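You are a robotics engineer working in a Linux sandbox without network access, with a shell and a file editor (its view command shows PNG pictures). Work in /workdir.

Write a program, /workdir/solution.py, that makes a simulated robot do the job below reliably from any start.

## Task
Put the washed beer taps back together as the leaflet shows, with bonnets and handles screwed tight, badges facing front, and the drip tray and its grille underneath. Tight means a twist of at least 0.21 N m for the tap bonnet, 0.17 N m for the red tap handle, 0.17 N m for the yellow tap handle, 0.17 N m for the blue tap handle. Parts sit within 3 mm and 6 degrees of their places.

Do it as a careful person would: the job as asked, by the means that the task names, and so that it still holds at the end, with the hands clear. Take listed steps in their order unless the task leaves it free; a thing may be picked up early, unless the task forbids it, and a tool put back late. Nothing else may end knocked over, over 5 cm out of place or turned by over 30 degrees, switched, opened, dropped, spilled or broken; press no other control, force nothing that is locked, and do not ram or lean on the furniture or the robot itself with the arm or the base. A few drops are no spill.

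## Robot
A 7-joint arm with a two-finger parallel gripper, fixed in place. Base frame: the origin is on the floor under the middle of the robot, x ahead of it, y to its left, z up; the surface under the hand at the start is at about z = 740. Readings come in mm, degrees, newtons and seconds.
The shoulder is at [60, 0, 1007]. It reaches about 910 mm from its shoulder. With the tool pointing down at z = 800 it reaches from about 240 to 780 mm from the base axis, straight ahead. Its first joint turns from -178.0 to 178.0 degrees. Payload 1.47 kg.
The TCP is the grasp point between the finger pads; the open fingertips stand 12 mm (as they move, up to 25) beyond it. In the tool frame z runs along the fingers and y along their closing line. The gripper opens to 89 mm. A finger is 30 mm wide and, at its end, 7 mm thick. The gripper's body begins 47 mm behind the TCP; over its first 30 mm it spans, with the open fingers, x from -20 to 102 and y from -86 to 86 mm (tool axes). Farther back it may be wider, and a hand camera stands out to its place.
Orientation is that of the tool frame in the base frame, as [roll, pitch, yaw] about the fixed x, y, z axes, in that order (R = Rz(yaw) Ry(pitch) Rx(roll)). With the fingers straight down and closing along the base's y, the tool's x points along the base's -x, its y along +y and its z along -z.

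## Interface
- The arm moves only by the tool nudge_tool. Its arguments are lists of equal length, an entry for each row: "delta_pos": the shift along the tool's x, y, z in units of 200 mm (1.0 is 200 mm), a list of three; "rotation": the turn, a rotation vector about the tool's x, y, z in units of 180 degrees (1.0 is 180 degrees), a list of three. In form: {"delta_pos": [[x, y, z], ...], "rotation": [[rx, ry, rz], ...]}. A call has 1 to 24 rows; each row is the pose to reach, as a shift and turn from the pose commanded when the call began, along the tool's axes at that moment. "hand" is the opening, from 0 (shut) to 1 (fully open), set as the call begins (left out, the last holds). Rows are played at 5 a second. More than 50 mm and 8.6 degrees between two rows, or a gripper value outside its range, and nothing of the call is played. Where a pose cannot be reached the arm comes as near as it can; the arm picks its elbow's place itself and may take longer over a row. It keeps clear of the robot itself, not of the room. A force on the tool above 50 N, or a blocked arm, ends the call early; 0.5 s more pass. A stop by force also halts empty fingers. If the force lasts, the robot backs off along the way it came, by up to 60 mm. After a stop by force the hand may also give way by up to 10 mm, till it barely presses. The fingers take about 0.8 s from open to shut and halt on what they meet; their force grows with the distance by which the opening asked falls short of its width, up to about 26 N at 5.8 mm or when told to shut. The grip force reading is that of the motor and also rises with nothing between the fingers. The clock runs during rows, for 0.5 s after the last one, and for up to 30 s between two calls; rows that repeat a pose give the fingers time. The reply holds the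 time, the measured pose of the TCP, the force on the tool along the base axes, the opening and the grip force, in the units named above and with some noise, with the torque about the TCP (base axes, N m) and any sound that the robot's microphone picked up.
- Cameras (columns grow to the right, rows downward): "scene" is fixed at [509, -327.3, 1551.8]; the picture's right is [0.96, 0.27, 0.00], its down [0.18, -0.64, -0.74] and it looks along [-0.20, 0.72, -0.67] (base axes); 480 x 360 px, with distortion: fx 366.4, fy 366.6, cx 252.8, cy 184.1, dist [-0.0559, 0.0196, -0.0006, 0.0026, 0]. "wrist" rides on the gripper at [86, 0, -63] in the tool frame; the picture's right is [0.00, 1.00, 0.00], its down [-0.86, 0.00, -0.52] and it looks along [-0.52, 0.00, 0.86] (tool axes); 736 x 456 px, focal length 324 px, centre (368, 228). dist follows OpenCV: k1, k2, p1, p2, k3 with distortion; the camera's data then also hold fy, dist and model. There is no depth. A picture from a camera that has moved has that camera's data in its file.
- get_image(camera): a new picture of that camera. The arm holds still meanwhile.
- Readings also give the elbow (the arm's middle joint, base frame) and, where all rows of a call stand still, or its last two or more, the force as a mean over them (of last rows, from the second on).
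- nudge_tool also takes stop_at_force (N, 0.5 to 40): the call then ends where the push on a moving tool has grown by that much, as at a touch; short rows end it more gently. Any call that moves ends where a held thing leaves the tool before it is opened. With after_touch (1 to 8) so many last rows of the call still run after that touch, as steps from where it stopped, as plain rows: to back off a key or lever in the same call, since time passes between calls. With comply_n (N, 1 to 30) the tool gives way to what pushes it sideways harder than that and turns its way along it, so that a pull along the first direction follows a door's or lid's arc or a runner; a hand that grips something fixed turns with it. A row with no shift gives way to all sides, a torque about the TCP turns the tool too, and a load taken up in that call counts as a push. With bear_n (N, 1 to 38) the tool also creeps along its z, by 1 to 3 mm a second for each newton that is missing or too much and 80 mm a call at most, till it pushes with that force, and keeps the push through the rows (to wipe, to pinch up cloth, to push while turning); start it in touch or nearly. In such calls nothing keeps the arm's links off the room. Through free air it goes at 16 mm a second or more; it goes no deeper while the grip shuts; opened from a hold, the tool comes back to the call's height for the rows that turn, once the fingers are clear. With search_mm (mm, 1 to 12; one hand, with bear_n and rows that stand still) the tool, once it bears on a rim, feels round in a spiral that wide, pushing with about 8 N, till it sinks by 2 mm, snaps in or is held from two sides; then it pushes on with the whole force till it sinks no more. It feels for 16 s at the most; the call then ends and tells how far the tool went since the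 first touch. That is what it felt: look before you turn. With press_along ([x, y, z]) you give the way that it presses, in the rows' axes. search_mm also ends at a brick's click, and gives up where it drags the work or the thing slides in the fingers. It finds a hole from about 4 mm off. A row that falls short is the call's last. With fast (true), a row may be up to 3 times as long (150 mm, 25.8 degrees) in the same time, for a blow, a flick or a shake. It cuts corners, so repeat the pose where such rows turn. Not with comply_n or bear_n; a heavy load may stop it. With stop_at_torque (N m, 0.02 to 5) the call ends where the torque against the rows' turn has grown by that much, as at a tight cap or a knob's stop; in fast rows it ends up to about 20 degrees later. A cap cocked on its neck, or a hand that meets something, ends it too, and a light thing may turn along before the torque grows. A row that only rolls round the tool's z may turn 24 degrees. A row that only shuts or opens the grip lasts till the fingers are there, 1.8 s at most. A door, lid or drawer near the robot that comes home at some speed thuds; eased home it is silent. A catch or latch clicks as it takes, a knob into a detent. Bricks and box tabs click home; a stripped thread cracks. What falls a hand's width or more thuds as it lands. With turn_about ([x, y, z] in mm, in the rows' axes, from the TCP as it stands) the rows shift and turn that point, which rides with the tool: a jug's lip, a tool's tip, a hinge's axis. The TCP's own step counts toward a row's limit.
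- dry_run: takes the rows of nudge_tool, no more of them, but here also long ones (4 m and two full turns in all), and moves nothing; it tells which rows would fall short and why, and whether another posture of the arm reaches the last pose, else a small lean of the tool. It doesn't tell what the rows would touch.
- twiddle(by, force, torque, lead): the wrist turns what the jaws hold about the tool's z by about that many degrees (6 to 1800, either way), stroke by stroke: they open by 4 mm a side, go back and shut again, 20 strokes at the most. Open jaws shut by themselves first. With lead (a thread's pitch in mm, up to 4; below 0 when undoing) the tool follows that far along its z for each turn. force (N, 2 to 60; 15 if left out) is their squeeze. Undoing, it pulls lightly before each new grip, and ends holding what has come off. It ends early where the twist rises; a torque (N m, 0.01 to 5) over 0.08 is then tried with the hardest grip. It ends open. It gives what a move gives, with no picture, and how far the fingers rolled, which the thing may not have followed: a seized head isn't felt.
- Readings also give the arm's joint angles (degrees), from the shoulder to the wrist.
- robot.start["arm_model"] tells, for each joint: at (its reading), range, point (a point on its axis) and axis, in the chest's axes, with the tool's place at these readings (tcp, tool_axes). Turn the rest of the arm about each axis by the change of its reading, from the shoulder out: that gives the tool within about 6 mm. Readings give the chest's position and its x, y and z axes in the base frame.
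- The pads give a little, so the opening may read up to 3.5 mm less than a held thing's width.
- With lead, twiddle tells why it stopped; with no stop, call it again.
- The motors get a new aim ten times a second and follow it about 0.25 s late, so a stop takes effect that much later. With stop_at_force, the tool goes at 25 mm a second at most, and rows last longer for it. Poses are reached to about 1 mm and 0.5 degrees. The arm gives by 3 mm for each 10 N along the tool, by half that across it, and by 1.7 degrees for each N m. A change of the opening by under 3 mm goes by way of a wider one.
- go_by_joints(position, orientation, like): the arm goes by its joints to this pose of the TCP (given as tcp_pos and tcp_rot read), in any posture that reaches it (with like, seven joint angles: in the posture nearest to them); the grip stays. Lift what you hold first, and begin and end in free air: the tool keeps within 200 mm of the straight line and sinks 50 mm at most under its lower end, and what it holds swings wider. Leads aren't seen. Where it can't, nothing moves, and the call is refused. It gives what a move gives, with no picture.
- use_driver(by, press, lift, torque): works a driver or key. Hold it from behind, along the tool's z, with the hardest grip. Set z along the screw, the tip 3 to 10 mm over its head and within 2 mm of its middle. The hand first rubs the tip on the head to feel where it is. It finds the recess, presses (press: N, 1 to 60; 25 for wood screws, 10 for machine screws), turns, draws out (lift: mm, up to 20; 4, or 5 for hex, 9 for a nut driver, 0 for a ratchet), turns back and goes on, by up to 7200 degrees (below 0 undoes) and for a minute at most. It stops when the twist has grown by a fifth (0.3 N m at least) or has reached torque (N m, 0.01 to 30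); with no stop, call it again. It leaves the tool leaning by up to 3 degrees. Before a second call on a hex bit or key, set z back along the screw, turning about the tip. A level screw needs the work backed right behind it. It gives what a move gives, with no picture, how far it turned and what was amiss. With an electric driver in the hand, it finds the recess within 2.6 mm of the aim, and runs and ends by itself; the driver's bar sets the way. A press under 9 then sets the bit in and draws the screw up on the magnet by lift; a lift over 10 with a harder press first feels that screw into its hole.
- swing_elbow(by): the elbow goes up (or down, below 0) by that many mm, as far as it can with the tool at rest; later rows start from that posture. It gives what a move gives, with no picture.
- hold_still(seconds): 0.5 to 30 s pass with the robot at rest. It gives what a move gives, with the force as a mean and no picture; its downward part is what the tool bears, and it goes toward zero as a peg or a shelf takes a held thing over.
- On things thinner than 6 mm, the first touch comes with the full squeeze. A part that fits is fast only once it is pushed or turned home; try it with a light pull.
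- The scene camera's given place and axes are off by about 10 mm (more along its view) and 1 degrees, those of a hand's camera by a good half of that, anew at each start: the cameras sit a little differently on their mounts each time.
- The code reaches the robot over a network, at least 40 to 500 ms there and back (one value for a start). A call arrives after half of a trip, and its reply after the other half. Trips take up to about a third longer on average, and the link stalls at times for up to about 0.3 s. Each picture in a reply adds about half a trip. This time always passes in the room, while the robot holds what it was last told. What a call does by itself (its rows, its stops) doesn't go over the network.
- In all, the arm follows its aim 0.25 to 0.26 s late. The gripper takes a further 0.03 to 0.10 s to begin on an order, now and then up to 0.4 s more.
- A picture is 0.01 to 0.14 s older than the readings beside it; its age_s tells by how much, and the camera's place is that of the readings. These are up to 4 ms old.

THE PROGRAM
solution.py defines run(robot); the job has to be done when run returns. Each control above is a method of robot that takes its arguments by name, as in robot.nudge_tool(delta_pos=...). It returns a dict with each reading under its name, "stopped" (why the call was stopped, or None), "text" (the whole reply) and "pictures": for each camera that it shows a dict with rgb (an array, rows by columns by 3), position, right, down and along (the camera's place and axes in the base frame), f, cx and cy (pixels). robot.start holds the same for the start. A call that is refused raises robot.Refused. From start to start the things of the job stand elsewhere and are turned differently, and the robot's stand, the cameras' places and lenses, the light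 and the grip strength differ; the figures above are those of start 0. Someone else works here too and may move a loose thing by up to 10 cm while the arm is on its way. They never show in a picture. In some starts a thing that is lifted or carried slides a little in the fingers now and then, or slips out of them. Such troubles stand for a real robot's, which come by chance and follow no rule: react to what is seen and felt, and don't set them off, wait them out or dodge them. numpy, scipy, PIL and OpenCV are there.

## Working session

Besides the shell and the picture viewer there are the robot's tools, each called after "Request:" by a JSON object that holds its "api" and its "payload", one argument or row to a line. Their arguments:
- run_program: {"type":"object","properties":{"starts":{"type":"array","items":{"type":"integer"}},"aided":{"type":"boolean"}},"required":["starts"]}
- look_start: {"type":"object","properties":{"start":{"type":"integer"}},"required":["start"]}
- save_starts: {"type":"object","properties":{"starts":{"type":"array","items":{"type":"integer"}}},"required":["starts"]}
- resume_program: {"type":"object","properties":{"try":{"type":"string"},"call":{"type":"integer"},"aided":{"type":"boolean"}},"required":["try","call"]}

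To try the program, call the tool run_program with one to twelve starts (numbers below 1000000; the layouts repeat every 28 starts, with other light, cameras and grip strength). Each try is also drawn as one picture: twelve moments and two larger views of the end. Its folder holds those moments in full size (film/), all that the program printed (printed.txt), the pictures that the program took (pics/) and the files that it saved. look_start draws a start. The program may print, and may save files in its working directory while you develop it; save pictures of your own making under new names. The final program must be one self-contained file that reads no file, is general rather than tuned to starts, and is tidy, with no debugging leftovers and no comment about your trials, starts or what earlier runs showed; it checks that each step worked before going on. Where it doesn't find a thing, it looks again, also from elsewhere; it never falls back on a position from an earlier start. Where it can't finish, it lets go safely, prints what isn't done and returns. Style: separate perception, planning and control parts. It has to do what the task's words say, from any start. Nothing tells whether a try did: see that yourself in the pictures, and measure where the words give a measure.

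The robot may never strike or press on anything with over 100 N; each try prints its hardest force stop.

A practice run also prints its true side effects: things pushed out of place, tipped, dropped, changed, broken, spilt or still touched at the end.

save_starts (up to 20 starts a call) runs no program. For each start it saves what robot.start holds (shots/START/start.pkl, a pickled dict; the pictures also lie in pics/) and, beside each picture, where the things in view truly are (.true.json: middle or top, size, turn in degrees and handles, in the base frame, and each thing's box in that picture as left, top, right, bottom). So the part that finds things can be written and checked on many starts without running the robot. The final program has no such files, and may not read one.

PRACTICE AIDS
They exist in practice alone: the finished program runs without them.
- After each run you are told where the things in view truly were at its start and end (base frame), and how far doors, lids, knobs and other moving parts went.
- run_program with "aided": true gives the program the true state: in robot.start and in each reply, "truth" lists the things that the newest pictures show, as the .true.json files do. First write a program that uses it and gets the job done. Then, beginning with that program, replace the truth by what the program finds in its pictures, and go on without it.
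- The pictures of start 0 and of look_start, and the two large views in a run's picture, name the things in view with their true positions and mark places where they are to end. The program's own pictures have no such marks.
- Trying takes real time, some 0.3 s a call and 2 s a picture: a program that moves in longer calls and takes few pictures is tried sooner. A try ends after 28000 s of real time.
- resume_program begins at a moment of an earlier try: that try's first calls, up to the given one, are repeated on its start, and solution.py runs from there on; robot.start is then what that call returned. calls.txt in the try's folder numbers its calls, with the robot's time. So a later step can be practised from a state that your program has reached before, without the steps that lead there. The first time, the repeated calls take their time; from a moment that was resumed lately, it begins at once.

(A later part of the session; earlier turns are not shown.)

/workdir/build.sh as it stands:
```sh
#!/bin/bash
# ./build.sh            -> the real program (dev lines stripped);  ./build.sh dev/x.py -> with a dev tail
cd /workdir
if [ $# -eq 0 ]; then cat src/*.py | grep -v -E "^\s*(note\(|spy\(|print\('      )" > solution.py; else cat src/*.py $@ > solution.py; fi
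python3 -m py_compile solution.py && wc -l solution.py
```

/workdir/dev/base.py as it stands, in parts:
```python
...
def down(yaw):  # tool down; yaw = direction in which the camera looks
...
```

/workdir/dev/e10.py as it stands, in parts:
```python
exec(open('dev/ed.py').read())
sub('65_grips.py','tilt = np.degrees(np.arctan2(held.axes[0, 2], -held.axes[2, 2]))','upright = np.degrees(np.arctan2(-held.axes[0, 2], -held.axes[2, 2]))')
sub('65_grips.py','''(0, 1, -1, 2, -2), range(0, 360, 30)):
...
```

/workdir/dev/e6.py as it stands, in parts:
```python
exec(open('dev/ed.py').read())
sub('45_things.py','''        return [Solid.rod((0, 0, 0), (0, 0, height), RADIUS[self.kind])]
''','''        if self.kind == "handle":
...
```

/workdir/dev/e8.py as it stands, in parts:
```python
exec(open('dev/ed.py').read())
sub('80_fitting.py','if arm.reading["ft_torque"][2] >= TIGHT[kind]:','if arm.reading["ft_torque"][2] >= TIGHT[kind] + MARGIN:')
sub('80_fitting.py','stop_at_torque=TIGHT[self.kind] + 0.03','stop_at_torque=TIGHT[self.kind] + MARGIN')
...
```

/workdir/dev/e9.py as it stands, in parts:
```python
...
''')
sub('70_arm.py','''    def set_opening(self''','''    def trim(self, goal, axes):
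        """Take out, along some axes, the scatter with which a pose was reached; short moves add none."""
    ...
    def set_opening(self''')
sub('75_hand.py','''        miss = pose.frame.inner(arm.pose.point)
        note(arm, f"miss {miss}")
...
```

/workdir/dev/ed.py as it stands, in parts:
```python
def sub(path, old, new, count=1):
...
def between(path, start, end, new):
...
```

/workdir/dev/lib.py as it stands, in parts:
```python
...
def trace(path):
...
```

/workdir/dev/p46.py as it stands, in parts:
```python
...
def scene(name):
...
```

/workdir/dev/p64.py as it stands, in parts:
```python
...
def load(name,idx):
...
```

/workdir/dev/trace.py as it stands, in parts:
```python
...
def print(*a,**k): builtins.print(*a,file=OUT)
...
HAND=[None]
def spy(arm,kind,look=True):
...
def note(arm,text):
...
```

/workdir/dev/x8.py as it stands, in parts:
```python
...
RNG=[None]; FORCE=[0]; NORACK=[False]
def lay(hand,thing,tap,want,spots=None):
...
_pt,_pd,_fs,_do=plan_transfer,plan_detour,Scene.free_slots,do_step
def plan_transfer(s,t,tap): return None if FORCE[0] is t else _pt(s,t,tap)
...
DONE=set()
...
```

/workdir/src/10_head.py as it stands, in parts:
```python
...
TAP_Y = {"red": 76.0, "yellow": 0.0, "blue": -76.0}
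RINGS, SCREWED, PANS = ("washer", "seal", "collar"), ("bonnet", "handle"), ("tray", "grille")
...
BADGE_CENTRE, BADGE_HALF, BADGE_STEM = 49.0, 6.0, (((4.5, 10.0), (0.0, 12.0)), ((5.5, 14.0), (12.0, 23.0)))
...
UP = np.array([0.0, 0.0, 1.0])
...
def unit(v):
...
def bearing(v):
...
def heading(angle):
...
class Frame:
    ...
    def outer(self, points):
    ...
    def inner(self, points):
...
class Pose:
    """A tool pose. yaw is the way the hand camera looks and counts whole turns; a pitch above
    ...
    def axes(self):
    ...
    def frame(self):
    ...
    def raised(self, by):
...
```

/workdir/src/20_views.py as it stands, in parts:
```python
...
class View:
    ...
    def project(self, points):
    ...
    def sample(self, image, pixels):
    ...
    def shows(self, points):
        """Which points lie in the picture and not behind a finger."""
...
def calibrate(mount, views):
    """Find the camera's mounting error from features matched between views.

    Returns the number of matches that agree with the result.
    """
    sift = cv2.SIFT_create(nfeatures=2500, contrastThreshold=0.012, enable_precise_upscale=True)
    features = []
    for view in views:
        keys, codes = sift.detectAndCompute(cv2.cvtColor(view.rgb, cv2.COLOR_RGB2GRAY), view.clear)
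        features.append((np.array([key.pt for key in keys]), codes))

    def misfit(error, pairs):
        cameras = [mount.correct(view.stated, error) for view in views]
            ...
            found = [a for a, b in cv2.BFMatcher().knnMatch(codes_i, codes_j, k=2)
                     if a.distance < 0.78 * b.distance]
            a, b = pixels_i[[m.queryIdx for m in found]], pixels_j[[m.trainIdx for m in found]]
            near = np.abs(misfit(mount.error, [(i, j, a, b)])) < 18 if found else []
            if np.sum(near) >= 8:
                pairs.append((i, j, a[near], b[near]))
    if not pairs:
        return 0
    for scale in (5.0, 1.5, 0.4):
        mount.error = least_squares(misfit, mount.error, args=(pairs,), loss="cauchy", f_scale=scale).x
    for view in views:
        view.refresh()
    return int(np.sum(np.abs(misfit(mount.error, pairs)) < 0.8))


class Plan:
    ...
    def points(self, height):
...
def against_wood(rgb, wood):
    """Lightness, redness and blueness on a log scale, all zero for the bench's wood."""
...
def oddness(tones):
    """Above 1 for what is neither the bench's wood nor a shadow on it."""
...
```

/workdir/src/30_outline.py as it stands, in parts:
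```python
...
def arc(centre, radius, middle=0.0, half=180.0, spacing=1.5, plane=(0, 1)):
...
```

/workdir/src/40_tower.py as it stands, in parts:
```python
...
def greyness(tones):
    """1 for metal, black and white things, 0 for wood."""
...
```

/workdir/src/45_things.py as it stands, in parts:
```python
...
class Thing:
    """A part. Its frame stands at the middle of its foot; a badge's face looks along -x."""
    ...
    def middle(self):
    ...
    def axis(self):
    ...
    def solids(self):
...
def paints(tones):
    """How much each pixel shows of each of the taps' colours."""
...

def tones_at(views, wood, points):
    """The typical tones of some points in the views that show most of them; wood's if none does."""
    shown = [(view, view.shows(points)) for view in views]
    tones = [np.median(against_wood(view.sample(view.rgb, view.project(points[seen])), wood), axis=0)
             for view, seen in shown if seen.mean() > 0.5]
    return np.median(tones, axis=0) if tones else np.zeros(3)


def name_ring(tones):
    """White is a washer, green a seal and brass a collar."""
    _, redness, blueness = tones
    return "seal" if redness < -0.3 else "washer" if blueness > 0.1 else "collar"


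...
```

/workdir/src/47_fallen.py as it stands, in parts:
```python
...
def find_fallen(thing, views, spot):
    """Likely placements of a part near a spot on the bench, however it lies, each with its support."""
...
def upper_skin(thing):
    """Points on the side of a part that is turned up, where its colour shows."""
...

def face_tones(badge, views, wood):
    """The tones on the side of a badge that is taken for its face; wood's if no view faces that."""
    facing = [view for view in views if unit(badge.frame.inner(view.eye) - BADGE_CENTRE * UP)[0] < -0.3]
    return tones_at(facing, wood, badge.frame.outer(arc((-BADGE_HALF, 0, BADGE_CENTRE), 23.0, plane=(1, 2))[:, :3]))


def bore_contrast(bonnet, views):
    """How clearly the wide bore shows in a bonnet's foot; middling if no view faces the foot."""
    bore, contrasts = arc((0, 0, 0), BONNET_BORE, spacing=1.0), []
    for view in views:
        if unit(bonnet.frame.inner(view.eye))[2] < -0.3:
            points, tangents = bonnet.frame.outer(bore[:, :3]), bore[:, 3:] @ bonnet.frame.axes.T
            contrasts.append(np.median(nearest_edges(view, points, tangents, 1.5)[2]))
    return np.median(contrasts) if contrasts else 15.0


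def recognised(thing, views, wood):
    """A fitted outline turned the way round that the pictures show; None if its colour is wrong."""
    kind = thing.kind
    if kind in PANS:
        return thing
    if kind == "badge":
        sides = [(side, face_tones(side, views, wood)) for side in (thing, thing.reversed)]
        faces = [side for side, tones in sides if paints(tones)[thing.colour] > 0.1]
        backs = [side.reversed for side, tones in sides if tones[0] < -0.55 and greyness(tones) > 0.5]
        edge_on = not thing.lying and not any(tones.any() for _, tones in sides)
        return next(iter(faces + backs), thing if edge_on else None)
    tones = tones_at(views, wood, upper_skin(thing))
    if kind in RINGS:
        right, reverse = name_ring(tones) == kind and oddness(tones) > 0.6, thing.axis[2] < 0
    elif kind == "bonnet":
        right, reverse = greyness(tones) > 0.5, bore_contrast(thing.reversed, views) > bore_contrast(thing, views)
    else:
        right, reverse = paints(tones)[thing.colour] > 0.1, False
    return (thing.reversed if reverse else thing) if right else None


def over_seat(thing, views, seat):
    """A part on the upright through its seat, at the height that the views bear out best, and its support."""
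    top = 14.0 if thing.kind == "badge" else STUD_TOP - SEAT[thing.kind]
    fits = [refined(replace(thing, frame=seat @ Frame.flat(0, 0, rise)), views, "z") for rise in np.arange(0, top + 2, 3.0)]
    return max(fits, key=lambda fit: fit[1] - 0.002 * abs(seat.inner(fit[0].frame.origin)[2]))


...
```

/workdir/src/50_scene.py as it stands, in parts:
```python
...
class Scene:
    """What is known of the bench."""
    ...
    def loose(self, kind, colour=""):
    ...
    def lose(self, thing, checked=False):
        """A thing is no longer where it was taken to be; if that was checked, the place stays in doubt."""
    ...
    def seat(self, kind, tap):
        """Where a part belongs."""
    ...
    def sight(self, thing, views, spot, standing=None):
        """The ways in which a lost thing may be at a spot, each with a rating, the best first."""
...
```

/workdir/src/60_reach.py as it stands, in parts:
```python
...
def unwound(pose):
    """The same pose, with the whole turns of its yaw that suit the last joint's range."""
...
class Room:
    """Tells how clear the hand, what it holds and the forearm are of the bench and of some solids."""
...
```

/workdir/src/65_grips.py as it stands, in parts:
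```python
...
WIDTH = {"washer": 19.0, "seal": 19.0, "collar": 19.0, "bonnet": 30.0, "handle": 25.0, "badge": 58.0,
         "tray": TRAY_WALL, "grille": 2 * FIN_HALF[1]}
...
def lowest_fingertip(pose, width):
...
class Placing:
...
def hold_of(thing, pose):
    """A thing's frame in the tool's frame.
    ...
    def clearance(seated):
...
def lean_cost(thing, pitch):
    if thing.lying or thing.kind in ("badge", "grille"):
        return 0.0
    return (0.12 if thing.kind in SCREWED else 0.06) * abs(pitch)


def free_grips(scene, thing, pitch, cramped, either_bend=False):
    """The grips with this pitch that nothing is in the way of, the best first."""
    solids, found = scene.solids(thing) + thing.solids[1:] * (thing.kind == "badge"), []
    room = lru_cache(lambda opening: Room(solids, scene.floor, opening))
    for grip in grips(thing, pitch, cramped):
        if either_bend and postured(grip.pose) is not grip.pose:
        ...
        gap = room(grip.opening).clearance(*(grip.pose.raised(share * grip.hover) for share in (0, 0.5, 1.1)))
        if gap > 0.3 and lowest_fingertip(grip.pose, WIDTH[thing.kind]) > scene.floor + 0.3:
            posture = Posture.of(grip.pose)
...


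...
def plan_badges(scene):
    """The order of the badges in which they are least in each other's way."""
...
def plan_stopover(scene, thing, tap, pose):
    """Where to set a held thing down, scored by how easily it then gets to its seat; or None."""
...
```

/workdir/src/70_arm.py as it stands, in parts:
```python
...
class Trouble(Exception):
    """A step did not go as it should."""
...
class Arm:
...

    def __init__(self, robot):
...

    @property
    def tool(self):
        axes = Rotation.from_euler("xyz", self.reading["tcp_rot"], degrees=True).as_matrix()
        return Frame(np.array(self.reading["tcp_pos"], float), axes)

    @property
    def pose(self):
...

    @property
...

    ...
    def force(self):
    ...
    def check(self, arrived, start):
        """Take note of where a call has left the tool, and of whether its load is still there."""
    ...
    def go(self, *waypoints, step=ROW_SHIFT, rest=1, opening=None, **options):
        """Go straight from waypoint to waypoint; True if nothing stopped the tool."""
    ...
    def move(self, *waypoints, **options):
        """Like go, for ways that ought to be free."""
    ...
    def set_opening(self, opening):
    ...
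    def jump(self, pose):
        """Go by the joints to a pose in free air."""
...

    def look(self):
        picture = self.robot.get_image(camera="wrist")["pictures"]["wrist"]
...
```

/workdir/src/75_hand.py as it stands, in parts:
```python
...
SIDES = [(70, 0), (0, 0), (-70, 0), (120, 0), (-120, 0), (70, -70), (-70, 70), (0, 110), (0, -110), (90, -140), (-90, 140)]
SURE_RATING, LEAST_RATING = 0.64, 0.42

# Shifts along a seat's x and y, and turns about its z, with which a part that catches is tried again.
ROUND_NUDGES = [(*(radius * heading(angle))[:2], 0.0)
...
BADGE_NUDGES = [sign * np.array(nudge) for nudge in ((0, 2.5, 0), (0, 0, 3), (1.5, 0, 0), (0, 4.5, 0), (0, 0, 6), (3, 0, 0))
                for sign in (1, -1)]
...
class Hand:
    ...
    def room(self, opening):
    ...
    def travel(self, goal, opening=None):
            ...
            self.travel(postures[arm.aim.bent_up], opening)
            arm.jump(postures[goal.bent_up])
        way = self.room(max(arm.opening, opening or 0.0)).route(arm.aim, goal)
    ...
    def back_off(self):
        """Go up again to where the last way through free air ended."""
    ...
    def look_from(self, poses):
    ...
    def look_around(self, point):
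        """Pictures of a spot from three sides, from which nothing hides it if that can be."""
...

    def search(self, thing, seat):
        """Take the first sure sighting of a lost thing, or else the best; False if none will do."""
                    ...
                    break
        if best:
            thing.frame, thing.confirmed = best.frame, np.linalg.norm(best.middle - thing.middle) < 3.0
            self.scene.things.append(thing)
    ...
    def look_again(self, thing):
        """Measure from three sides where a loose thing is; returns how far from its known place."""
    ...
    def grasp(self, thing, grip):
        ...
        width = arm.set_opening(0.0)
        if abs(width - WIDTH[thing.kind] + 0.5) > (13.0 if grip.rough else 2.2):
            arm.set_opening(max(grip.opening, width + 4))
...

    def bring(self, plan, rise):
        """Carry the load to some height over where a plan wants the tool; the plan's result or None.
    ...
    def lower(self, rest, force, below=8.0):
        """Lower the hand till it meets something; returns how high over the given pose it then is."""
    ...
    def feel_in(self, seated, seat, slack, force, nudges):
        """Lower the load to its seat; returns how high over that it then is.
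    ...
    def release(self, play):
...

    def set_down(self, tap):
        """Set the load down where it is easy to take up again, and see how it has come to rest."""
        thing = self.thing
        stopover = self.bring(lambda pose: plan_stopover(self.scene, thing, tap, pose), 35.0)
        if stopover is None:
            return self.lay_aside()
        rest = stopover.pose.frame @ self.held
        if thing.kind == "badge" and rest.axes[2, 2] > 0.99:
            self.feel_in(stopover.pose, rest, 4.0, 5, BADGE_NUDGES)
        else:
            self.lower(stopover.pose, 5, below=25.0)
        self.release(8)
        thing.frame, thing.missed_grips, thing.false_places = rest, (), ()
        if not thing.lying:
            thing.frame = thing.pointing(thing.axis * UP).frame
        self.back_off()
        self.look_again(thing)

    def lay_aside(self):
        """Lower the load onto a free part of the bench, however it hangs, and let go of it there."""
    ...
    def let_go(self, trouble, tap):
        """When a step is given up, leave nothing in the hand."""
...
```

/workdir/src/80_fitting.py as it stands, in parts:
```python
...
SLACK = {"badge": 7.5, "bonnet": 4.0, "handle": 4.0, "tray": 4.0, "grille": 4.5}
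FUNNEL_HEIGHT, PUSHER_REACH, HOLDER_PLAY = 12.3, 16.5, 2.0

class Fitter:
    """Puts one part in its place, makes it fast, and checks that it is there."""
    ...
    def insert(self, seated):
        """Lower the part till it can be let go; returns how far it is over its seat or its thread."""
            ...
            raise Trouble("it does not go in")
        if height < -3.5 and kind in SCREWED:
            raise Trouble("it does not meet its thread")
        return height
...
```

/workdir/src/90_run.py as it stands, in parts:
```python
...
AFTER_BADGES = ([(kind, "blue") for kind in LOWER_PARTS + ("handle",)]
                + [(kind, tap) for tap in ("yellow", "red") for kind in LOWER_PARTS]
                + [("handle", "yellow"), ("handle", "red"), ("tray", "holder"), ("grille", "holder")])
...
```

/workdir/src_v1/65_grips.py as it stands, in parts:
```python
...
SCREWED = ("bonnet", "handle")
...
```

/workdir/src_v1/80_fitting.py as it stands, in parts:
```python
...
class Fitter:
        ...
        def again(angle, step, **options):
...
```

View /workdir/v/a.png

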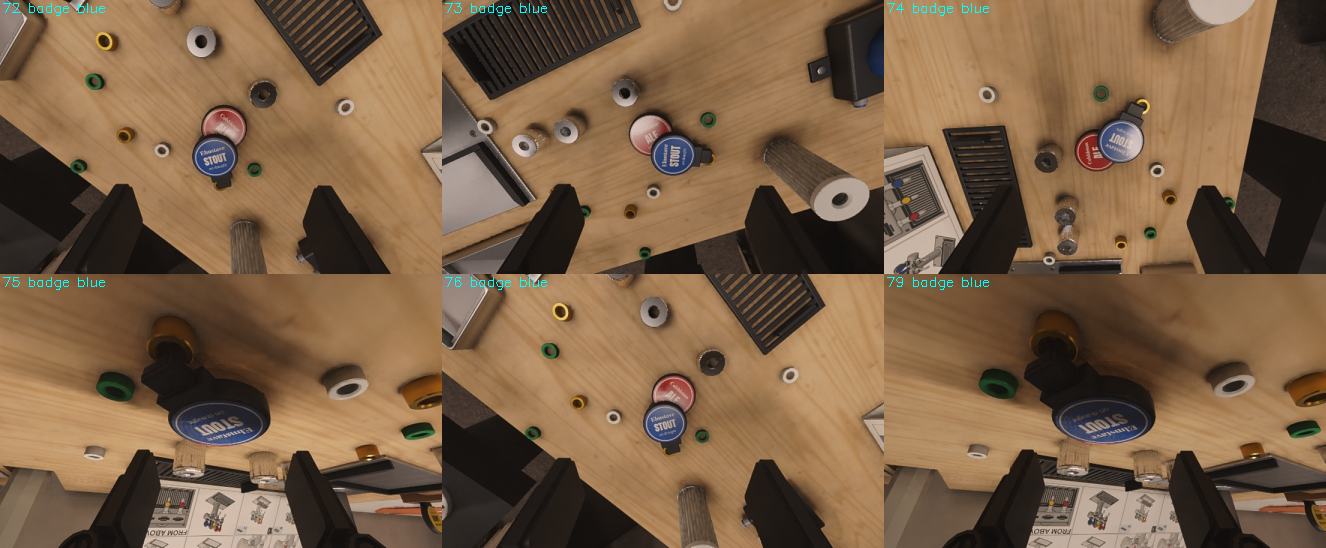

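```bash
cd /workdir; cat > dev/p66.py <<'E'
import glob,re,collections,numpy as np
R=collections.defaultdict(list)
for f in sorted(glob.glob('runs/03*/log.txt')):
    kind=None; L=open(f).read().split('\n'); f0=None
    for i,l in enumerate(L):
        if ' cpu ' in l: kind=l.split()[0]
        m=re.search(r'(miss|holds) .* F (\[.*?\]) Tz',l)
        if m:
            F=eval(m.group(2))
            if m.group(1)=='miss': f0=F
            elif f0: R[kind].append((F[2],F[2]-f0[2]))
for k,v in R.items():
    v=np.array(v); print(k,len(v),np.round(np.median(v,axis=0),2),np.round(v.std(axis=0),2))
E
python3 dev/p66.py; grep -n -A4 "def greyness" src/*.py; cat dev/x9.py | head -40; cat dev/p60.py; cat dev/lib.py
```

```text
badge 136 [-0.4 -0.4] [0.47 0.71]
washer 116 [0.   0.05] [0.46 0.68]
seal 113 [0.  0.1] [0.48 0.79]
bonnet 124 [-0.7  -0.65] [0.53 0.8 ]
collar 116 [-0.15 -0.2 ] [0.49 0.62]
handle 111 [-0.6 -0.5] [0.47 0.71]
tray 44 [-2.3  -2.15] [0.59 0.73]
grille 38 [-0.55 -1.25] [0.59 1.15]
src/40_tower.py:6:def greyness(tones):
src/40_tower.py-7-    """1 for metal, black and white things, 0 for wood."""
src/40_tower.py-8-    return ramp(tones[..., 2] - tones[..., 1], 0.12, 0.32)
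src/40_tower.py-9-
src/40_tower.py-10-

def _run(robot):
    arm=Arm(robot); scene=first_survey(arm); hand=Hand(arm,scene); tower=scene.tower
    q=lambda:np.round(arm.reading['joint angles']).astype(int)
    def jump(tag,p):
        b=q()
        try: arm.jump(p); print(tag,'ok',b,q()); return True
        except robot.Refused as e: print(tag,'REFUSED',b,np.round(Posture.of(p).joints),e); return False
    def cart(tag,p):
        b=q(); ok=arm.go(p); print(tag,'cart',ok,b,q(),np.round(Posture.of(p).joints))
    hand.fetch('badge','blue')
    for tag,spot in (('std',tower.outer((-90,-290,280))),('high',tower.outer((-120,-290,380))),('hub',SHOULDER*[1,1,0]+500*heading(azimuth(tower.origin))+(scene.floor+420)*UP),('near',tower.outer((-170,-230,240)))):
        a=within_reach(unwound(Pose(spot,azimuth(spot)-180,-15.0))); b=replace(a,pitch=-80.0,bent_up=True)
        print(tag,'bends',round(Posture.of(a).bend),round(Posture.of(b).bend))
        hand.travel(a)
        if jump(tag+' up',b) or jump(tag+' up again',b):
            if not (jump(tag+' down',a) or jump(tag+' down again',a)): cart(tag+' down',a)
        cart(tag+' up',b); cart(tag+' down',a)
import sys; sys.path.insert(0,'dev')
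from p46 import *
import copy as cp
rng=np.random.default_rng(int(sys.argv[1])); N=int(sys.argv[2]); kinds=sys.argv[3].split(',')
names=['032_start4','033_start143','033_start147','034_start155','034_start159','034_start160','034_start165','034_start167','034_start176','034_start158']
for i in range(N):
    name=names[rng.integers(len(names))]; S=scene(name); T=S.tower
    order=[('badge',c) for c in ('red','blue','yellow')]+AFTER_BADGES
    kind=kinds[i%len(kinds)]; idx=rng.choice([k for k,(a,b) in enumerate(order) if a==kind])
    for k,tap in order[:idx]:
        if S.loose(k,tap): t=S.loose(k,tap)[0]; t.frame=S.seat(k,tap); t.fitted_at=tap
    tap=order[idx][1]
    if not S.loose(kind,tap): continue
    b=S.loose(kind,tap)[0]; rests=resting_frames(kind)
    rest=rests[-1] if kind=='bonnet' and rng.random()<0.3 else rests[rng.integers(len(rests))]
    sp=Space(S.solids(b))
    while True:
        x,y=rng.uniform(-260,40),rng.uniform(-300,200)
        best=None
        for z in (0,4.6):
            b.frame=T@Frame.flat(x,y,z)@rest
            balls=np.vstack([s.balls(3) for s in b.solids])
            if (sp.distance(balls[:,:3],10)-balls[:,3]).min()>-0.5 and (z==0 or S.on_plate(b)): best=z; break
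        if best is not None: break
    out=f"{name[4:]:9} {kind:6} {tap:6} ({x:.0f},{y:.0f},{z:.0f}) ax {np.round(b.axis@T.axes,1)}{"OV"*int(b.overturned)}"; t0=time.time(); ok=False
    for step in range(4):
        g=plan_transfer(S,b,tap)
        if g: out+=f" -> TRANSFER p{g.pose.pitch:.0f} c{g.cost:.0f}"; ok=True; break
        g=plan_detour(S,b,tap)
        if not g:
            g=plan_clearing(S,b,tap); ok=bool(g); out+=f' -> ROUGH p{g.pose.pitch:.0f} c{g.cost:.0f}' if g else ' -> none'; break
        so=plan_stopover(S,b,tap,g.pose); b.frame=so.pose.frame@hold_of(b,g.pose)
        out+=f" -> p{g.pose.pitch:.0f}{"U"*g.pose.bent_up}/{so.pose.pitch:.0f}{"U"*so.pose.bent_up} az{b.axis[2]:.1f} s{so.score:.0f}"
        if b.tipping: out+='TIP'; b.frame=Frame(b.frame.origin*[1,1,0]+(S.floor+6)*UP,Rotation.align_vectors([[0,0,-1]],[b.frame.axes[:,0]])[0].as_matrix()@b.frame.axes)
    print('OK  ' if ok else 'FAIL',out,f'{time.time()-t0:.0f}s',flush=True)
import glob,pickle,json,sys,time
import numpy as np,cv2
np.set_printoptions(precision=2,suppress=True,linewidth=220)
for _f in sorted(glob.glob('/workdir/src/*.py')): exec(compile(open(_f).read(),_f,'exec'),globals())
def tool_of(r): return Frame(np.array(r['tcp_pos'],float),Rotation.from_euler('xyz',r['tcp_rot'],degrees=True).as_matrix())
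def shot(i):
    s=pickle.load(open(f'/workdir/shots/{i}/start.pkl','rb'))
    return View(s['pictures']['wrist'],tool_of(s),s['opening'],Mount())
def truth(i): return json.load(open(f'/workdir/shots/{i}/pics/000_scene.true.json'))['things']
def tile(ims,n):
    ims=[np.dstack([i]*3) if i.ndim==2 else i for i in ims]
    h=max(i.shape[0] for i in ims); w=max(i.shape[1] for i in ims)
    ims=[np.pad(i,((0,h-i.shape[0]),(0,w-i.shape[1]),(0,0))) for i in ims]
    while len(ims)%n: ims.append(ims[0]*0)
    return np.vstack([np.hstack(ims[k:k+n]) for k in range(0,len(ims),n)])
def save(im,n='a'): cv2.imwrite(f'/workdir/v/{n}.png',np.ascontiguousarray(im[...,::-1]))
def u8(x): return (np.clip(x,0,1)*255).astype(np.uint8)
def label(im,t):
    im=np.ascontiguousarray(im); cv2.putText(im,str(t),(2,12),0,0.45,(0,255,255),1); return im
def loadrun(path,cal=None):
    L=pickle.load(open(sorted(glob.glob(f'/workdir/runs/{path}*log.pkl' if path.endswith("/") else f'/workdir/runs/{path}*/log.pkl'))[-1] if not path.endswith('.pkl') else path,'rb')); m=Mount()
    V=[View(e['pic'],Frame(e['o'],e['a']),e['opening'],m) for e in L]
    for v,e in zip(V,L): v.e=e
    if cal: calibrate(m,V[:cal])
    for v in V: v.refresh()
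    return V
def overlay(v,frame,shape,s=1,im=None,col=(0,255,0)):
    if im is None: im=cv2.resize(v.rgb,None,fx=s,fy=s,interpolation=cv2.INTER_CUBIC)
    o=shape(frame.inner(v.eye))
    for p in (v.project(frame.outer(o[:,:3]))+0.5)*s-0.5:
        if abs(p).max()<1e4: cv2.circle(im,(int(round(p[0])),int(round(p[1]))),0,col,-1)
    return im
SURV=[0,1,3,4,6,8,9,12,17,21,23,24,26]
def cached(i):
    err,T=pickle.load(open(f'/workdir/dev/cache/{i}.pkl','rb'))
    V=loadrun(f'00[89]_start{i}/')
    V[0].mount.error=err
    for v in V: v.refresh()
    return V[-7:],Frame(*T)
def showlog(path,idx=None,crop=None,n=3,s=1.0,name='a'):
    V=loadrun(path)
    ims=[]
    for k,v in enumerate(V):
        if idx is not None and k not in idx: continue
        im=v.rgb if crop is None else v.rgb[crop[1]:crop[3],crop[0]:crop[2]]
        im=cv2.resize(im,None,fx=s,fy=s,interpolation=cv2.INTER_CUBIC if s>1 else cv2.INTER_AREA)
        ims.append(label(im,f"{k} {v.e.get('tag')}"))
    save(tile(ims,n),name); return V
def survey(i): return loadrun(f'0[12][890]_start{112+i}/')
def alltruth(V):
    out=[]
    for v in V:
        for t in v.e['truth'] or []:
            if not any(o['name']==t['name'] and np.linalg.norm(np.subtract(o['centre'],t['centre']))<3 for o in out): out.append(t)
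    return out
LAY=[i for i in range(28) if i not in (17,19)]
def cached2(i):
    err,T=pickle.load(open(f'/workdir/dev/cache/s{i}.pkl','rb'))
    V=survey(i); V[0].mount.error=err
    for v in V: v.refresh()
    return V[-9:],Frame(*T),alltruth(V)
def overlay(v,frame,shape,s=1,im=None,col=(0,255,0)):
    if im is None: im=cv2.resize(v.rgb,None,fx=s,fy=s,interpolation=cv2.INTER_CUBIC)
    o=shape(frame.inner(v.eye))
    for p in (v.project(frame.outer(o[:,:3]))+0.5)*s-0.5:
        if abs(p).max()<1e4: cv2.circle(im,(int(round(p[0])),int(round(p[1]))),int(s>2),col,-1)
    return im
def crop(im,c,h):
    im=np.pad(im,((h,h),(h,h),(0,0))); c=np.clip(np.array(c).astype(int),0,[im.shape[1]-2*h,im.shape[0]-2*h])
    return im[c[1]:c[1]+2*h,c[0]:c[0]+2*h]
def trace(path):
    D=pickle.load(open(sorted(glob.glob(f'/workdir/runs/*{path}/trace.pkl'))[-1],'rb')); m=Mount(); m.error=D['error']; V=[]
    for e in D['log']:
        e['pic']['rgb']=cv2.imdecode(e['pic']['rgb'],1)
        v=View(e['pic'],Frame(e['o'],e['a']),e['opening'],m); v.e=e; del v.smooth; V.append(v)
    for v in V: v.refresh()
    return V,D['tower'] and Frame(*D['tower']),D['wood']
def _smooth(self,name):
    if name=='smooth': return cv2.GaussianBlur(self.rgb.astype(np.float32),(0,0),0.6)
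View.__getattr__=_smooth
def show(V,idx,box=None,n=4,s=1.0,name='a'):
    save(tile([label(cv2.resize(V[k].rgb if box is None else V[k].rgb[box[1]:box[3],box[0]:box[2]],None,fx=s,fy=s,interpolation=cv2.INTER_CUBIC if s>1 else cv2.INTER_AREA),f"{k} {V[k].e['tag']}") for k in idx],n),name)
def fk(start,q):
    M=pickle.load(open(f'/workdir/shots/{start}/start.pkl','rb')); A=M['arm_model']; J=[dict(point=p,axis=x,at=t) for p,x,t in zip(A['point'],A['axis'],A['at'])]
    T=Frame(np.array(M['chest position'],float),np.array(M['chest axes'],float).T); pts=[]
    for j,a in zip(J,q):
        p=np.array(j['point'],float); R=turn_by(unit(np.array(j['axis'],float))*(a-j['at'])); pts.append(T.outer(p))
        T=T@Frame(p-R@p,R)
    return np.array(pts+[T.outer(A['tcp'])])
def inhand(kinds=None):
    out=[]
    for h in pickle.load(open('/workdir/dev/cache/inhand.pkl','rb')):
        if kinds and h['held'][0] not in kinds: continue
        m=Mount(); m.error=h['err']; m.offsets=[h['off']]*5; v=View(h['pic'],Frame(h['o'],h['a']),h['opening'],m); v.h=h
        k=h['held'][0]; out.append((v,Thing(k,v.tool@Frame(*h['held'][1:]),h['tag'].split()[1] if k in('handle','badge') else '')))
    return out
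def dots(v,th,s=2,im=None,col=(0,255,0)):
    if im is None: im=cv2.resize(v.rgb,None,fx=s,fy=s,interpolation=cv2.INTER_CUBIC)
    for p in (v.project(th.frame.outer(th.shape(th.frame.inner(v.eye))[:,:3]))+0.5)*s-0.5: cv2.circle(im,(int(round(p[0])),int(round(p[1]))),1,col,-1)
    return im
```

```bash
cd /workdir; rm -rf v/src_e11; cp -r src v/src_e11; cat > dev/e13.py <<'E'
exec(open('dev/ed.py').read())
# A
between('47_fallen.py','def face_tones','def bore_contrast','''def face_tones(badge, views, wood):
    """The tones on the side of a badge that is taken for its face, a row for each view that faces it."""
    ring = badge.frame.outer(arc((-BADGE_HALF, 0, BADGE_CENTRE), 23.0, plane=(1, 2))[:, :3])
    facing = [view for view in views if unit(badge.frame.inner(view.eye) - BADGE_CENTRE * UP)[0] < -0.3]
    return tones_by_view(facing, wood, ring)


''')
between('47_fallen.py','def recognised','def over_seat','''def recognised(thing, views, wood):
    """A fitted outline turned the way round that the pictures show; None if its colour is wrong.

    Glare hides a paint from some sides, so one view that shows it is enough.
    """
    kind = thing.kind
    if kind in PANS:
        return thing
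    if kind == "badge":
        sides = [(side, face_tones(side, views, wood)) for side in (thing, thing.reversed)]
        painted = [(side, colour) for side, tones in sides for colour, paint in paints(tones).items() if np.any(paint > 0.1)]
        if painted:
            return next((side for side, colour in painted if colour == thing.colour), None)
        backs = [side.reversed for side, tones in sides if np.any((tones[:, 0] < -0.55) & (greyness(tones) > 0.5))]
        edge_on = not thing.lying and not any(len(tones) for _, tones in sides)
        return next(iter(backs), thing if edge_on else None)
    if kind == "handle":
        return thing if np.any(paints(tones_by_view(views, wood, upper_skin(thing)))[thing.colour] > 0.1) else None
    tones = tones_at(views, wood, upper_skin(thing))
    if kind in RINGS:
        right, reverse = name_ring(tones) == kind and oddness(tones) > 0.6, thing.axis[2] < 0
    else:
        right, reverse = greyness(tones) > 0.5, bore_contrast(thing.reversed, views) > bore_contrast(thing, views)
    return (thing.reversed if reverse else thing) if right else None


''')
between('45_things.py','def tones_at','def name_ring','''def tones_by_view(views, wood, points):
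    """The typical tones of some points, a row for each view that shows most of them."""
    shown = [(view, view.shows(points)) for view in views]
    return np.reshape([np.median(against_wood(view.sample(view.rgb, view.project(points[seen])), wood), axis=0)
                       for view, seen in shown if seen.mean() > 0.5], (-1, 3))


def tones_at(views, wood, points):
    """The typical tones of some points in the views that show most of them; wood's if none does."""
    tones = tones_by_view(views, wood, points)
    return np.median(tones, axis=0) if len(tones) else np.zeros(3)


''')
# calibrate
sub('20_views.py','''    """Find the camera's mounting error from features matched between views.

    Returns the number of matches that agree with the result.
    """''','''    """Find the camera's mounting error from features matched between views."""''')
sub('20_views.py','        return 0\n    for scale','        return\n    for scale')
sub('20_views.py','    return int(np.sum(np.abs(misfit(mount.error, pairs)) < 0.8))\n','')
# B
sub('70_arm.py','''    def look(self):''','''    def bend_over(self, pose):
        """Swing the tool through the forearm's line, to a pose in free air with the wrist bent the other way."""
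        before = self.aim
        try:
            self.move(pose)
        finally:
            self.aim = replace(self.aim, bent_up=self.bent_up)
        if self.aim.bent_up == before.bent_up:
            self.jump(pose)

    def weight(self):
        """How hard the load pulls down."""
        self.reading = self.robot.hold_still(seconds=1.0)
        self.check(True, self.tool)
        return -self.force[2]

    def look(self):''')
sub('70_arm.py','''    @property
    def opening(self):''','''    @property
    def bent_up(self):
        return self.reading["joint angles"][5] < 0

    @property
    def opening(self):''')
sub('75_hand.py','arm.jump(postures[goal.bent_up])','arm.bend_over(postures[goal.bent_up])')
# D
between('75_hand.py','    def set_down','    def lay_aside','''    def set_down(self, tap):
        """Set the load down where it is easy to take up again. How it comes to rest has then to be seen."""
        thing = self.thing
        stopover = self.bring(lambda pose: plan_stopover(self.scene, thing, tap, pose), 35.0)
        if stopover is None:
            return self.lay_aside()
        rest = stopover.pose.frame @ self.held
        if thing.kind != "badge" or rest.axes[2, 2] < 0.99:
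            self.lower(stopover.pose, 5, below=25.0)
        elif abs(self.feel_in(stopover.pose, rest, 4.0, 5, BADGE_NUDGES)) > 5.0:
            self.back_off()
            return self.lay_aside()
        self.release(8)
        thing.frame, thing.missed_grips, thing.false_places = rest, (), ()
        self.scene.lose(thing)
        self.back_off()

''')
# E
sub('80_fitting.py','''        if height < -3.5 and kind in SCREWED:
            raise Trouble("it does not meet its thread")''','''        if height < -DEEPEST.get(kind, np.inf):
            raise Trouble("it does not meet its seat")''')
sub('80_fitting.py','FUNNEL_HEIGHT, PUSHER','DEEPEST = {"badge": 6.0, "bonnet": 3.5, "handle": 3.5}\nFUNNEL_HEIGHT, PUSHER')
# F
sub('65_grips.py','''        if gap > 0.3 and lowest_fingertip(grip.pose, WIDTH[thing.kind]) > scene.floor + 0.3:''','''        if gap > 0.3 and lowest_fingertip(grip.pose, width) > scene.floor + 0.3 and room(width).clearance(grip.pose) > -1.0:''')
sub('65_grips.py','''    room = lru_cache(lambda opening: Room(solids, scene.floor, opening))''','''    room, width = lru_cache(lambda opening: Room(solids, scene.floor, opening)), WIDTH[thing.kind]''')
# G
between('75_hand.py','''        if abs(width - WIDTH[thing.kind] + 0.5)''','    def bring','''        excess = width - WIDTH[thing.kind] + 0.5
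        if not -(13.0 if thing.lying else 2.2) < excess < (13.0 if grip.rough else 2.2):
            arm.set_opening(max(grip.opening, width + 4))
            self.scene.lose(thing, checked=True)
            raise Trouble(f"the fingers shut to {width:.1f} mm on it")
        self.thing, self.held, arm.load_width = thing, hold_of(thing, pose), width
        self.held.origin[[0, 2]] += (pose.point - arm.pose.point) @ pose.axes[:, [0, 2]]
        self.lift(replace(grip, rough=grip.rough or excess < -2.2))

    def lift(self, grip):
        arm, thing = self.arm, self.thing
        thing.missed_grips = thing.missed_grips[:-1]
        free = arm.go(grip.pose.raised(1.1 * grip.hover), step=10.0, stop_at_force=12, rest=0)
        if not free or grip.rough and arm.weight() > HEAVIEST_SMALL_PART:
            self.lower(grip.pose, 5, below=0.0)
            self.release(8)
            thing.missed_grips += (grip.pose,)
            raise Trouble("it does not come free")
        if grip.rough:
            self.lay_aside()
            raise Trouble("it had to be taken into the open first")

''')
sub('75_hand.py','SURE_RATING, LEAST_RATING = 0.64, 0.42\n','SURE_RATING, LEAST_RATING = 0.64, 0.42\nHEAVIEST_SMALL_PART = 1.4\n')
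E
python3 dev/e13.py; grep -n "arm.force\|self.force" src/*.py; python3 dev/p64.py
```

```text
src/70_arm.py:188:        return -self.force[2]
036_start176 [(array([ 0.8, -0.6,  0. ]), 0.76), (array([-0.8,  0.6,  0. ]), 0.74), (array([ 0.8, -0.6, -0. ]), 0.7), (array([-0.8,  0.6, -0. ]), 0.68)]
    facing -0.01 foot 15.0 top 15.0 backing 0.77 0.77
    facing 0.32 foot 15.0 top 15.0 backing 0.9 0.87
    facing 0.25 foot 15.0 top 15.0 backing 0.77 0.77
    facing 0.84 foot 15.0 top 28.1 backing 0.66 0.74
036_start176 [(array([0., 0., 1.]), 0.82), (array([-0., -0., -1.]), 0.74), (array([0., 0., 1.]), 0.7), (array([-0.,  0., -1.]), 0.64)]
    facing 0.95 foot 15.0 top 95.3 backing 0.87 0.83
    facing 0.95 foot 15.0 top 63.9 backing 0.85 0.79
    facing 0.95 foot 15.0 top 126.4 backing 0.85 0.82
    facing 0.84 foot 15.0 top 15.2 backing 0.76 0.75
036_start159 [(array([-1. ,  0.2,  0. ]), 0.58), (array([ 1. , -0.2,  0. ]), 0.58), (array([0.2, 1. , 0. ]), 0.56), (array([-1. ,  0.2,  0.1]), 0.5)]
    facing -0.19 foot 15.0 top 15.0 backing 0.75 0.75
    facing -0.11 foot 15.0 top 15.0 backing 0.62 0.62
    facing -0.35 foot 15.0 top 15.0 backing 0.76 0.78
    facing 0.11 foot 15.0 top 15.0 backing 0.5 0.5
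036_start159 [(array([-1. ,  0.2,  0. ]), 0.55), (array([ 1. , -0.1,  0. ]), 0.54), (array([0., 0., 1.]), 0.53), (array([0.2, 1. , 0. ]), 0.47)]
    facing -0.09 foot 15.0 top 15.0 backing 0.64 0.64
    facing -0.32 foot 15.0 top 15.0 backing 0.83 0.82
    facing -0.1 foot 15.0 top 15.0 backing 0.6 0.6
    facing -0.28 foot 15.0 top 15.0 backing 0.32 0.32
036_start160 [(array([0.5, 0.9, 0. ]), 0.64), (array([-0.5, -0.9,  0. ]), 0.58), (array([ 0.9, -0.5,  0. ]), 0.57), (array([-0.9,  0.5,  0. ]), 0.52)]
    facing -0.03 foot 15.0 top 15.0 backing 0.82 0.82
    facing 0.31 foot 15.0 top 15.0 backing 0.7 0.59
    facing -0.03 foot 15.0 top 15.0 backing 0.74 0.74
    facing 0.8 foot 15.0 top 1.9 backing 0.16 0.19
036_start159 [(array([ 1. , -0.3,  0. ]), 0.7), (array([-1. ,  0.3,  0. ]), 0.65), (array([ 1. , -0.3, -0.1]), 0.55), (array([-1. ,  0.3,  0. ]), 0.55)]
    facing 0.11 foot 15.0 top 15.0 backing 0.77 0.77
    facing 0.35 foot 15.0 top 15.0 backing 0.76 0.65
    facing 0.13 foot 15.0 top 15.0 backing 0.63 0.63
    facing -0.01 foot 15.0 top 15.0 backing 0.74 0.74
```

```bash
cd /workdir; cat > dev/e14.py <<'E'
exec(open('dev/ed.py').read())
sub('75_hand.py','''    def search(self, thing, seat):''','''    def make_out(self, bonnet):
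        """From above, a bonnet looks much the same however it rests, so it is also looked at from low down."""
        spot = bonnet.middle * [1, 1, 0] + self.scene.floor * UP
        yaws = bearing(bonnet.axis) + np.arange(0, 360, 90)
        poses = [unwound(Pose(bonnet.middle + 55 * UP - 35 * heading(yaw), yaw)) for yaw in yaws]
        views = self.look_from(sorted(poses, key=lambda pose: pose.yaw)) + self.look_around(spot)
        found, rating = next(self.scene.sight(bonnet, views, spot), (None, 0.0))
        print('      made out', found and (self.scene.tower.inner(found.middle), found.axis), f'{rating:.2f}')
        return found if found and rating > LEAST_RATING else bonnet

    def search(self, thing, seat):''')
sub('75_hand.py','''        if best:
            thing.frame, thing.confirmed''','''        if best and best.kind == "bonnet" and best.middle[2] < seat.origin[2]:
            best = self.make_out(best)
        if best:
            thing.frame, thing.confirmed''')
sub('70_arm.py','''    @property
    def force(self):
        return np.array(self.reading["force"], float)

''','')
sub('70_arm.py','return -self.force[2]','return -self.reading["force"][2]')
E
python3 dev/e14.py
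cat > dev/x10.py <<'E'

# ---- only the bonnets, all three in awkward poses ----
steps=lambda s:[('bonnet',t) for t in ('blue','yellow','red')]
def _finish(self): self.arm.set_opening(WIDTH['bonnet']+8); self.arm.move(self.arm.aim.raised(75),step=20.0); print('   PLACED'); spy(self.arm,'bonnet')
Fitter.finish=_finish
def do_step(hand,kind,tap):
    scene,arm=hand.scene,hand.arm; HAND[0]=hand
    if RNG[0] is None: RNG[0]=np.random.default_rng(int(abs(scene.tower.origin[0])*100))
    if (kind,tap) not in DONE and scene.loose(kind,tap):
        DONE.add((kind,tap)); thing=scene.loose(kind,tap)[0]; TAG[0]='setup'
        plate=[scene.tower.outer((x,y,4.8)) for x in (-135,-100) for y in (-50,0,40)]
        Scene.loose=lambda s,k,c='',t=thing:[o for o in s.things if o is t and not o.fitted_at]
        try:
            mode=list(TAP_Y).index(tap)
            if lay(hand,thing,tap,lambda r:r.lying,plate if mode==0 else None) or mode==0 and lay(hand,thing,tap,lambda r:r.lying):
                if mode==1: hand.look_again(thing); lay(hand,thing,tap,lambda r:r.overturned)
                scene.lose(thing); FORCE[0]=thing if mode==2 else 0
        except (Trouble,arm.robot.Refused) as e:
            note(arm,f'SETUP failed {e}'); hand.let_go(e,tap)
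    return _do(hand,kind,tap)
E
./build.sh dev/trace.py dev/x8.py dev/x10.py
cat > dev/p67.py <<'E'
import sys; sys.path.insert(0,'dev')
from p46 import *
V,T,wood=trace('036_start4'); views=V[12:15]
for c in TAP_Y:
    th=Thing('badge',T,c); f,s=max(find_fallen(th,views,T.outer((-141,-338,0))),key=lambda x:x[1]); r=recognised(f,views,wood); print(c,r and (r.overturned,r.axis))
# normal plans unaffected by the shut-finger check?
import glob
for f in sorted(glob.glob('dev/cache/sc_*.pkl')):
    S=pickle.load(open(f,'rb')); out=[]
    for k,tap in [('badge',c) for c in plan_badges(S)]+AFTER_BADGES:
        o=[(t,plan_transfer(S,t,tap)) for t in S.loose(k,tap)]; o=[x for x in o if x[1]]
        if not o: out.append(f'NONE {k}'); continue
        t,g=min(o,key=lambda x:x[1].cost); c=Room(S.solids(t)+t.solids[1:]*(k=='badge'),S.floor,WIDTH[k]).clearance(g.pose)
        if c<0.5 or g.cost>12: out.append(f'{k} shut {c:.1f} cost {g.cost:.0f}')
        t.frame=S.seat(k,tap); t.fitted_at=tap
    print(f[13:-4],out,flush=True)
E
timeout 560 python3 dev/p67.py
```

```text
2921 solution.py
red (np.False_, array([1. , 0.1, 0. ]))
yellow None
blue None
032_start4 []
033_start143 []
033_start147 []
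034_start155 []
034_start158 []
034_start159 []
034_start160 []
034_start165 []
034_start167 []
034_start176 []
```

Request:
{"api": "run_program", "payload": {
  "starts": [159,160,176,147],
  "aided": true
}}

```text
start 159: the program ran to its end; ended at 361 s after 164 calls; force stops 0; side effects: none; picture: runs/038_start159/film.png
truly, at the start (base frame, mm): ball washer middle [510.0, 205.0, 745.0], turned 63.0 degrees; seal ring middle [582.0, 224.0, 744.0], turned -88.0 degrees; brass collar middle [247.0, 232.0, 746.0], turned 126.0 degrees; red badge middle [117.0, 676.0, 785.0], turned -29.0 degrees; ball washer middle [402.0, 183.0, 745.0], turned -27.0 degrees; seal ring middle [454.0, 122.0, 744.0], turned 142.0 degrees; brass collar middle [644.0, 196.0, 746.0], turned 175.0 degrees; yellow badge middle [156.0, 746.0, 785.0], turned -29.0 degrees; ball washer middle [305.0, 180.0, 745.0], turned -150.0 degrees; seal ring middle [304.0, 275.0, 744.0], turned -67.0 degrees; brass collar middle [507.0, 130.0, 746.0], turned 28.0 degrees; blue badge middle [78.0, 606.0, 785.0], turned -29.0 degrees; drip tray middle [211.0, 377.0, 752.0], turned -47.0 degrees; drip grille middle [555.0, 367.0, 751.0], turned -42.0 degrees; tap bonnet middle [412.0, 322.0, 755.0], turned 131.0 degrees; red tap handle middle [119.0, 495.0, 796.0], turned -24.0 degrees
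truly, at the end (base frame, mm): ball washer middle [510.0, 205.0, 745.0], turned 63.0 degrees; seal ring middle [582.0, 224.0, 744.0], turned -88.0 degrees; brass collar middle [247.0, 232.0, 746.0], turned 126.0 degrees; red badge middle [117.0, 676.0, 785.0], turned -29.0 degrees; ball washer middle [402.0, 183.0, 745.0], turned -27.0 degrees; seal ring middle [454.0, 122.0, 744.0], turned 142.0 degrees; brass collar middle [644.0, 196.0, 746.0], turned 175.0 degrees; yellow badge middle [156.0, 746.0, 785.0], turned -29.0 degrees; ball washer middle [305.0, 180.0, 745.0], turned -150.0 degrees; seal ring middle [304.0, 275.0, 744.0], turned -67.0 degrees; brass collar middle [507.0, 130.0, 746.0], turned 28.0 degrees; blue badge middle [78.0, 606.0, 785.0], turned -29.0 degrees; drip tray middle [211.0, 377.0, 752.0], turned -47.0 degrees; drip grille middle [555.0, 367.0, 751.0], turned -42.0 degrees; tap bonnet middle [412.0, 322.0, 755.0], turned 131.0 degrees; red tap handle middle [119.0, 495.0, 796.0], turned -24.0 degrees

start 160: the program ran to its end; ended at 500 s after 244 calls; force stops 0; side effects: none; picture: runs/038_start160/film.png
truly, at the start (base frame, mm): ball washer middle [696.0, 305.0, 745.0], turned -47.0 degrees; seal ring middle [586.0, 137.0, 744.0], turned 49.0 degrees; brass collar middle [649.0, 146.0, 746.0], turned 132.0 degrees; red badge middle [311.0, 717.0, 785.0], turned -47.0 degrees; ball washer middle [673.0, 188.0, 745.0], turned 7.0 degrees; seal ring middle [556.0, 375.0, 744.0], turned -59.0 degrees; brass collar middle [503.0, 187.0, 746.0], turned -36.0 degrees; yellow badge middle [369.0, 772.0, 785.0], turned -47.0 degrees; ball washer middle [582.0, 348.0, 745.0], turned -143.0 degrees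; seal ring middle [557.0, 210.0, 744.0], turned -136.0 degrees; brass collar middle [614.0, 188.0, 746.0], turned 38.0 degrees; blue badge middle [252.0, 663.0, 785.0], turned -47.0 degrees; drip tray middle [383.0, 382.0, 752.0], turned -48.0 degrees; drip grille middle [750.0, 369.0, 751.0], turned -43.0 degrees; tap bonnet middle [604.0, 396.0, 755.0], turned 154.0 degrees; red tap handle middle [295.0, 554.0, 796.0], turned 128.0 degrees
truly, at the end (base frame, mm): ball washer middle [696.0, 305.0, 745.0], turned -47.0 degrees; seal ring middle [586.0, 137.0, 744.0], turned 49.0 degrees; brass collar middle [649.0, 146.0, 746.0], turned 132.0 degrees; red badge middle [311.0, 717.0, 785.0], turned -47.0 degrees; ball washer middle [673.0, 188.0, 745.0], turned 7.0 degrees; seal ring middle [556.0, 375.0, 744.0], turned -59.0 degrees; brass collar middle [503.0, 187.0, 746.0], turned -36.0 degrees; yellow badge middle [369.0, 772.0, 785.0], turned -47.0 degrees; ball washer middle [582.0, 348.0, 745.0], turned -143.0 degrees; seal ring middle [557.0, 210.0, 744.0], turned -136.0 degrees; brass collar middle [614.0, 188.0, 746.0], turned 38.0 degrees; blue badge middle [252.0, 663.0, 785.0], turned -47.0 degrees; drip tray middle [383.0, 382.0, 752.0], turned -48.0 degrees; drip grille middle [750.0, 369.0, 751.0], turned -43.0 degrees; tap bonnet middle [604.0, 396.0, 755.0], turned 154.0 degrees; red tap handle middle [295.0, 554.0, 796.0], turned 128.0 degrees

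start 176: the program ran to its end; ended at 520 s after 237 calls; force stops 0; side effects: none; picture: runs/038_start176/film.png
truly, at the start (base frame, mm): ball washer middle [669.0, 205.0, 745.0], turned 62.0 degrees; seal ring middle [432.0, 329.0, 744.0], turned 47.0 degrees; brass collar middle [517.0, 232.0, 746.0], turned -129.0 degrees; red badge middle [136.0, 638.0, 785.0], turned -33.0 degrees; ball washer middle [384.0, 332.0, 745.0], turned 37.0 degrees; seal ring middle [634.0, 266.0, 744.0], turned -31.0 degrees; brass collar middle [476.0, 177.0, 746.0], turned -77.0 degrees; yellow badge middle [180.0, 705.0, 785.0], turned -33.0 degrees; ball washer middle [547.0, 258.0, 745.0], turned -147.0 degrees; seal ring middle [602.0, 108.0, 744.0], turned 132.0 degrees; brass collar middle [594.0, 218.0, 746.0], turned 36.0 degrees; blue badge middle [92.0, 571.0, 785.0], turned -33.0 degrees; drip tray middle [269.0, 431.0, 752.0], turned -36.0 degrees; drip grille middle [700.0, 365.0, 751.0], turned -49.0 degrees; tap bonnet middle [513.0, 374.0, 755.0], turned 107.0 degrees; red tap handle middle [335.0, 680.0, 796.0], turned 126.0 degrees
truly, at the end (base frame, mm): ball washer middle [669.0, 205.0, 745.0], turned 62.0 degrees; seal ring middle [432.0, 329.0, 744.0], turned 47.0 degrees; brass collar middle [517.0, 232.0, 746.0], turned -129.0 degrees; red badge middle [136.0, 638.0, 785.0], turned -33.0 degrees; ball washer middle [384.0, 332.0, 745.0], turned 37.0 degrees; seal ring middle [634.0, 266.0, 744.0], turned -31.0 degrees; brass collar middle [476.0, 177.0, 746.0], turned -77.0 degrees; yellow badge middle [180.0, 705.0, 785.0], turned -33.0 degrees; ball washer middle [547.0, 258.0, 745.0], turned -147.0 degrees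; seal ring middle [602.0, 108.0, 744.0], turned 132.0 degrees; brass collar middle [594.0, 218.0, 746.0], turned 36.0 degrees; drip tray middle [269.0, 431.0, 752.0], turned -36.0 degrees; drip grille middle [700.0, 365.0, 751.0], turned -49.0 degrees; tap bonnet middle [513.0, 374.0, 755.0], turned 107.0 degrees; red tap handle middle [335.0, 680.0, 796.0], turned 126.0 degrees; tap bonnet middle [562.0, 344.0, 755.0], turned 151.0 degrees

start 147: the program ran to its end; ended at 582 s after 268 calls; force stops 0; side effects: none; picture: runs/038_start147/film.png
truly, at the start (base frame, mm): ball washer middle [373.0, -469.0, 745.0], turned 131.0 degrees; seal ring middle [140.0, -474.0, 744.0], turned 34.0 degrees; brass collar middle [238.0, -569.0, 746.0], turned -113.0 degrees; red badge middle [671.0, -102.0, 785.0], turned -137.0 degrees; ball washer middle [334.0, -485.0, 745.0], turned 94.0 degrees; seal ring middle [196.0, -520.0, 744.0], turned -116.0 degrees; brass collar middle [232.0, -426.0, 746.0], turned 124.0 degrees; yellow badge middle [726.0, -160.0, 785.0], turned -137.0 degrees; ball washer middle [371.0, -569.0, 745.0], turned 63.0 degrees; seal ring middle [222.0, -627.0, 744.0], turned -65.0 degrees; brass collar middle [342.0, -734.0, 746.0], turned -35.0 degrees; blue badge middle [616.0, -43.0, 785.0], turned -137.0 degrees; drip tray middle [374.0, -298.0, 752.0], turned -130.0 degrees; drip grille middle [440.0, -624.0, 751.0], turned -136.0 degrees; tap bonnet middle [411.0, -516.0, 755.0], turned -38.0 degrees; red tap handle middle [632.0, -246.0, 796.0], turned 13.0 degrees
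truly, at the end (base frame, mm): ball washer middle [373.0, -469.0, 745.0], turned 131.0 degrees; seal ring middle [140.0, -474.0, 744.0], turned 34.0 degrees; brass collar middle [238.0, -569.0, 746.0], turned -113.0 degrees; red badge middle [671.0, -102.0, 785.0], turned -137.0 degrees; ball washer middle [334.0, -485.0, 745.0], turned 94.0 degrees; seal ring middle [196.0, -520.0, 744.0], turned -116.0 degrees; brass collar middle [232.0, -426.0, 746.0], turned 124.0 degrees; yellow badge middle [726.0, -160.0, 785.0], turned -137.0 degrees; ball washer middle [371.0, -569.0, 745.0], turned 63.0 degrees; seal ring middle [222.0, -627.0, 744.0], turned -65.0 degrees; brass collar middle [342.0, -734.0, 746.0], turned -35.0 degrees; blue badge middle [616.0, -43.0, 785.0], turned -137.0 degrees; drip tray middle [374.0, -298.0, 752.0], turned -130.0 degrees; drip grille middle [440.0, -624.0, 751.0], turned -136.0 degrees; tap bonnet middle [411.0, -516.0, 755.0], turned -38.0 degrees; red tap handle middle [632.0, -246.0, 796.0], turned 13.0 degrees
```

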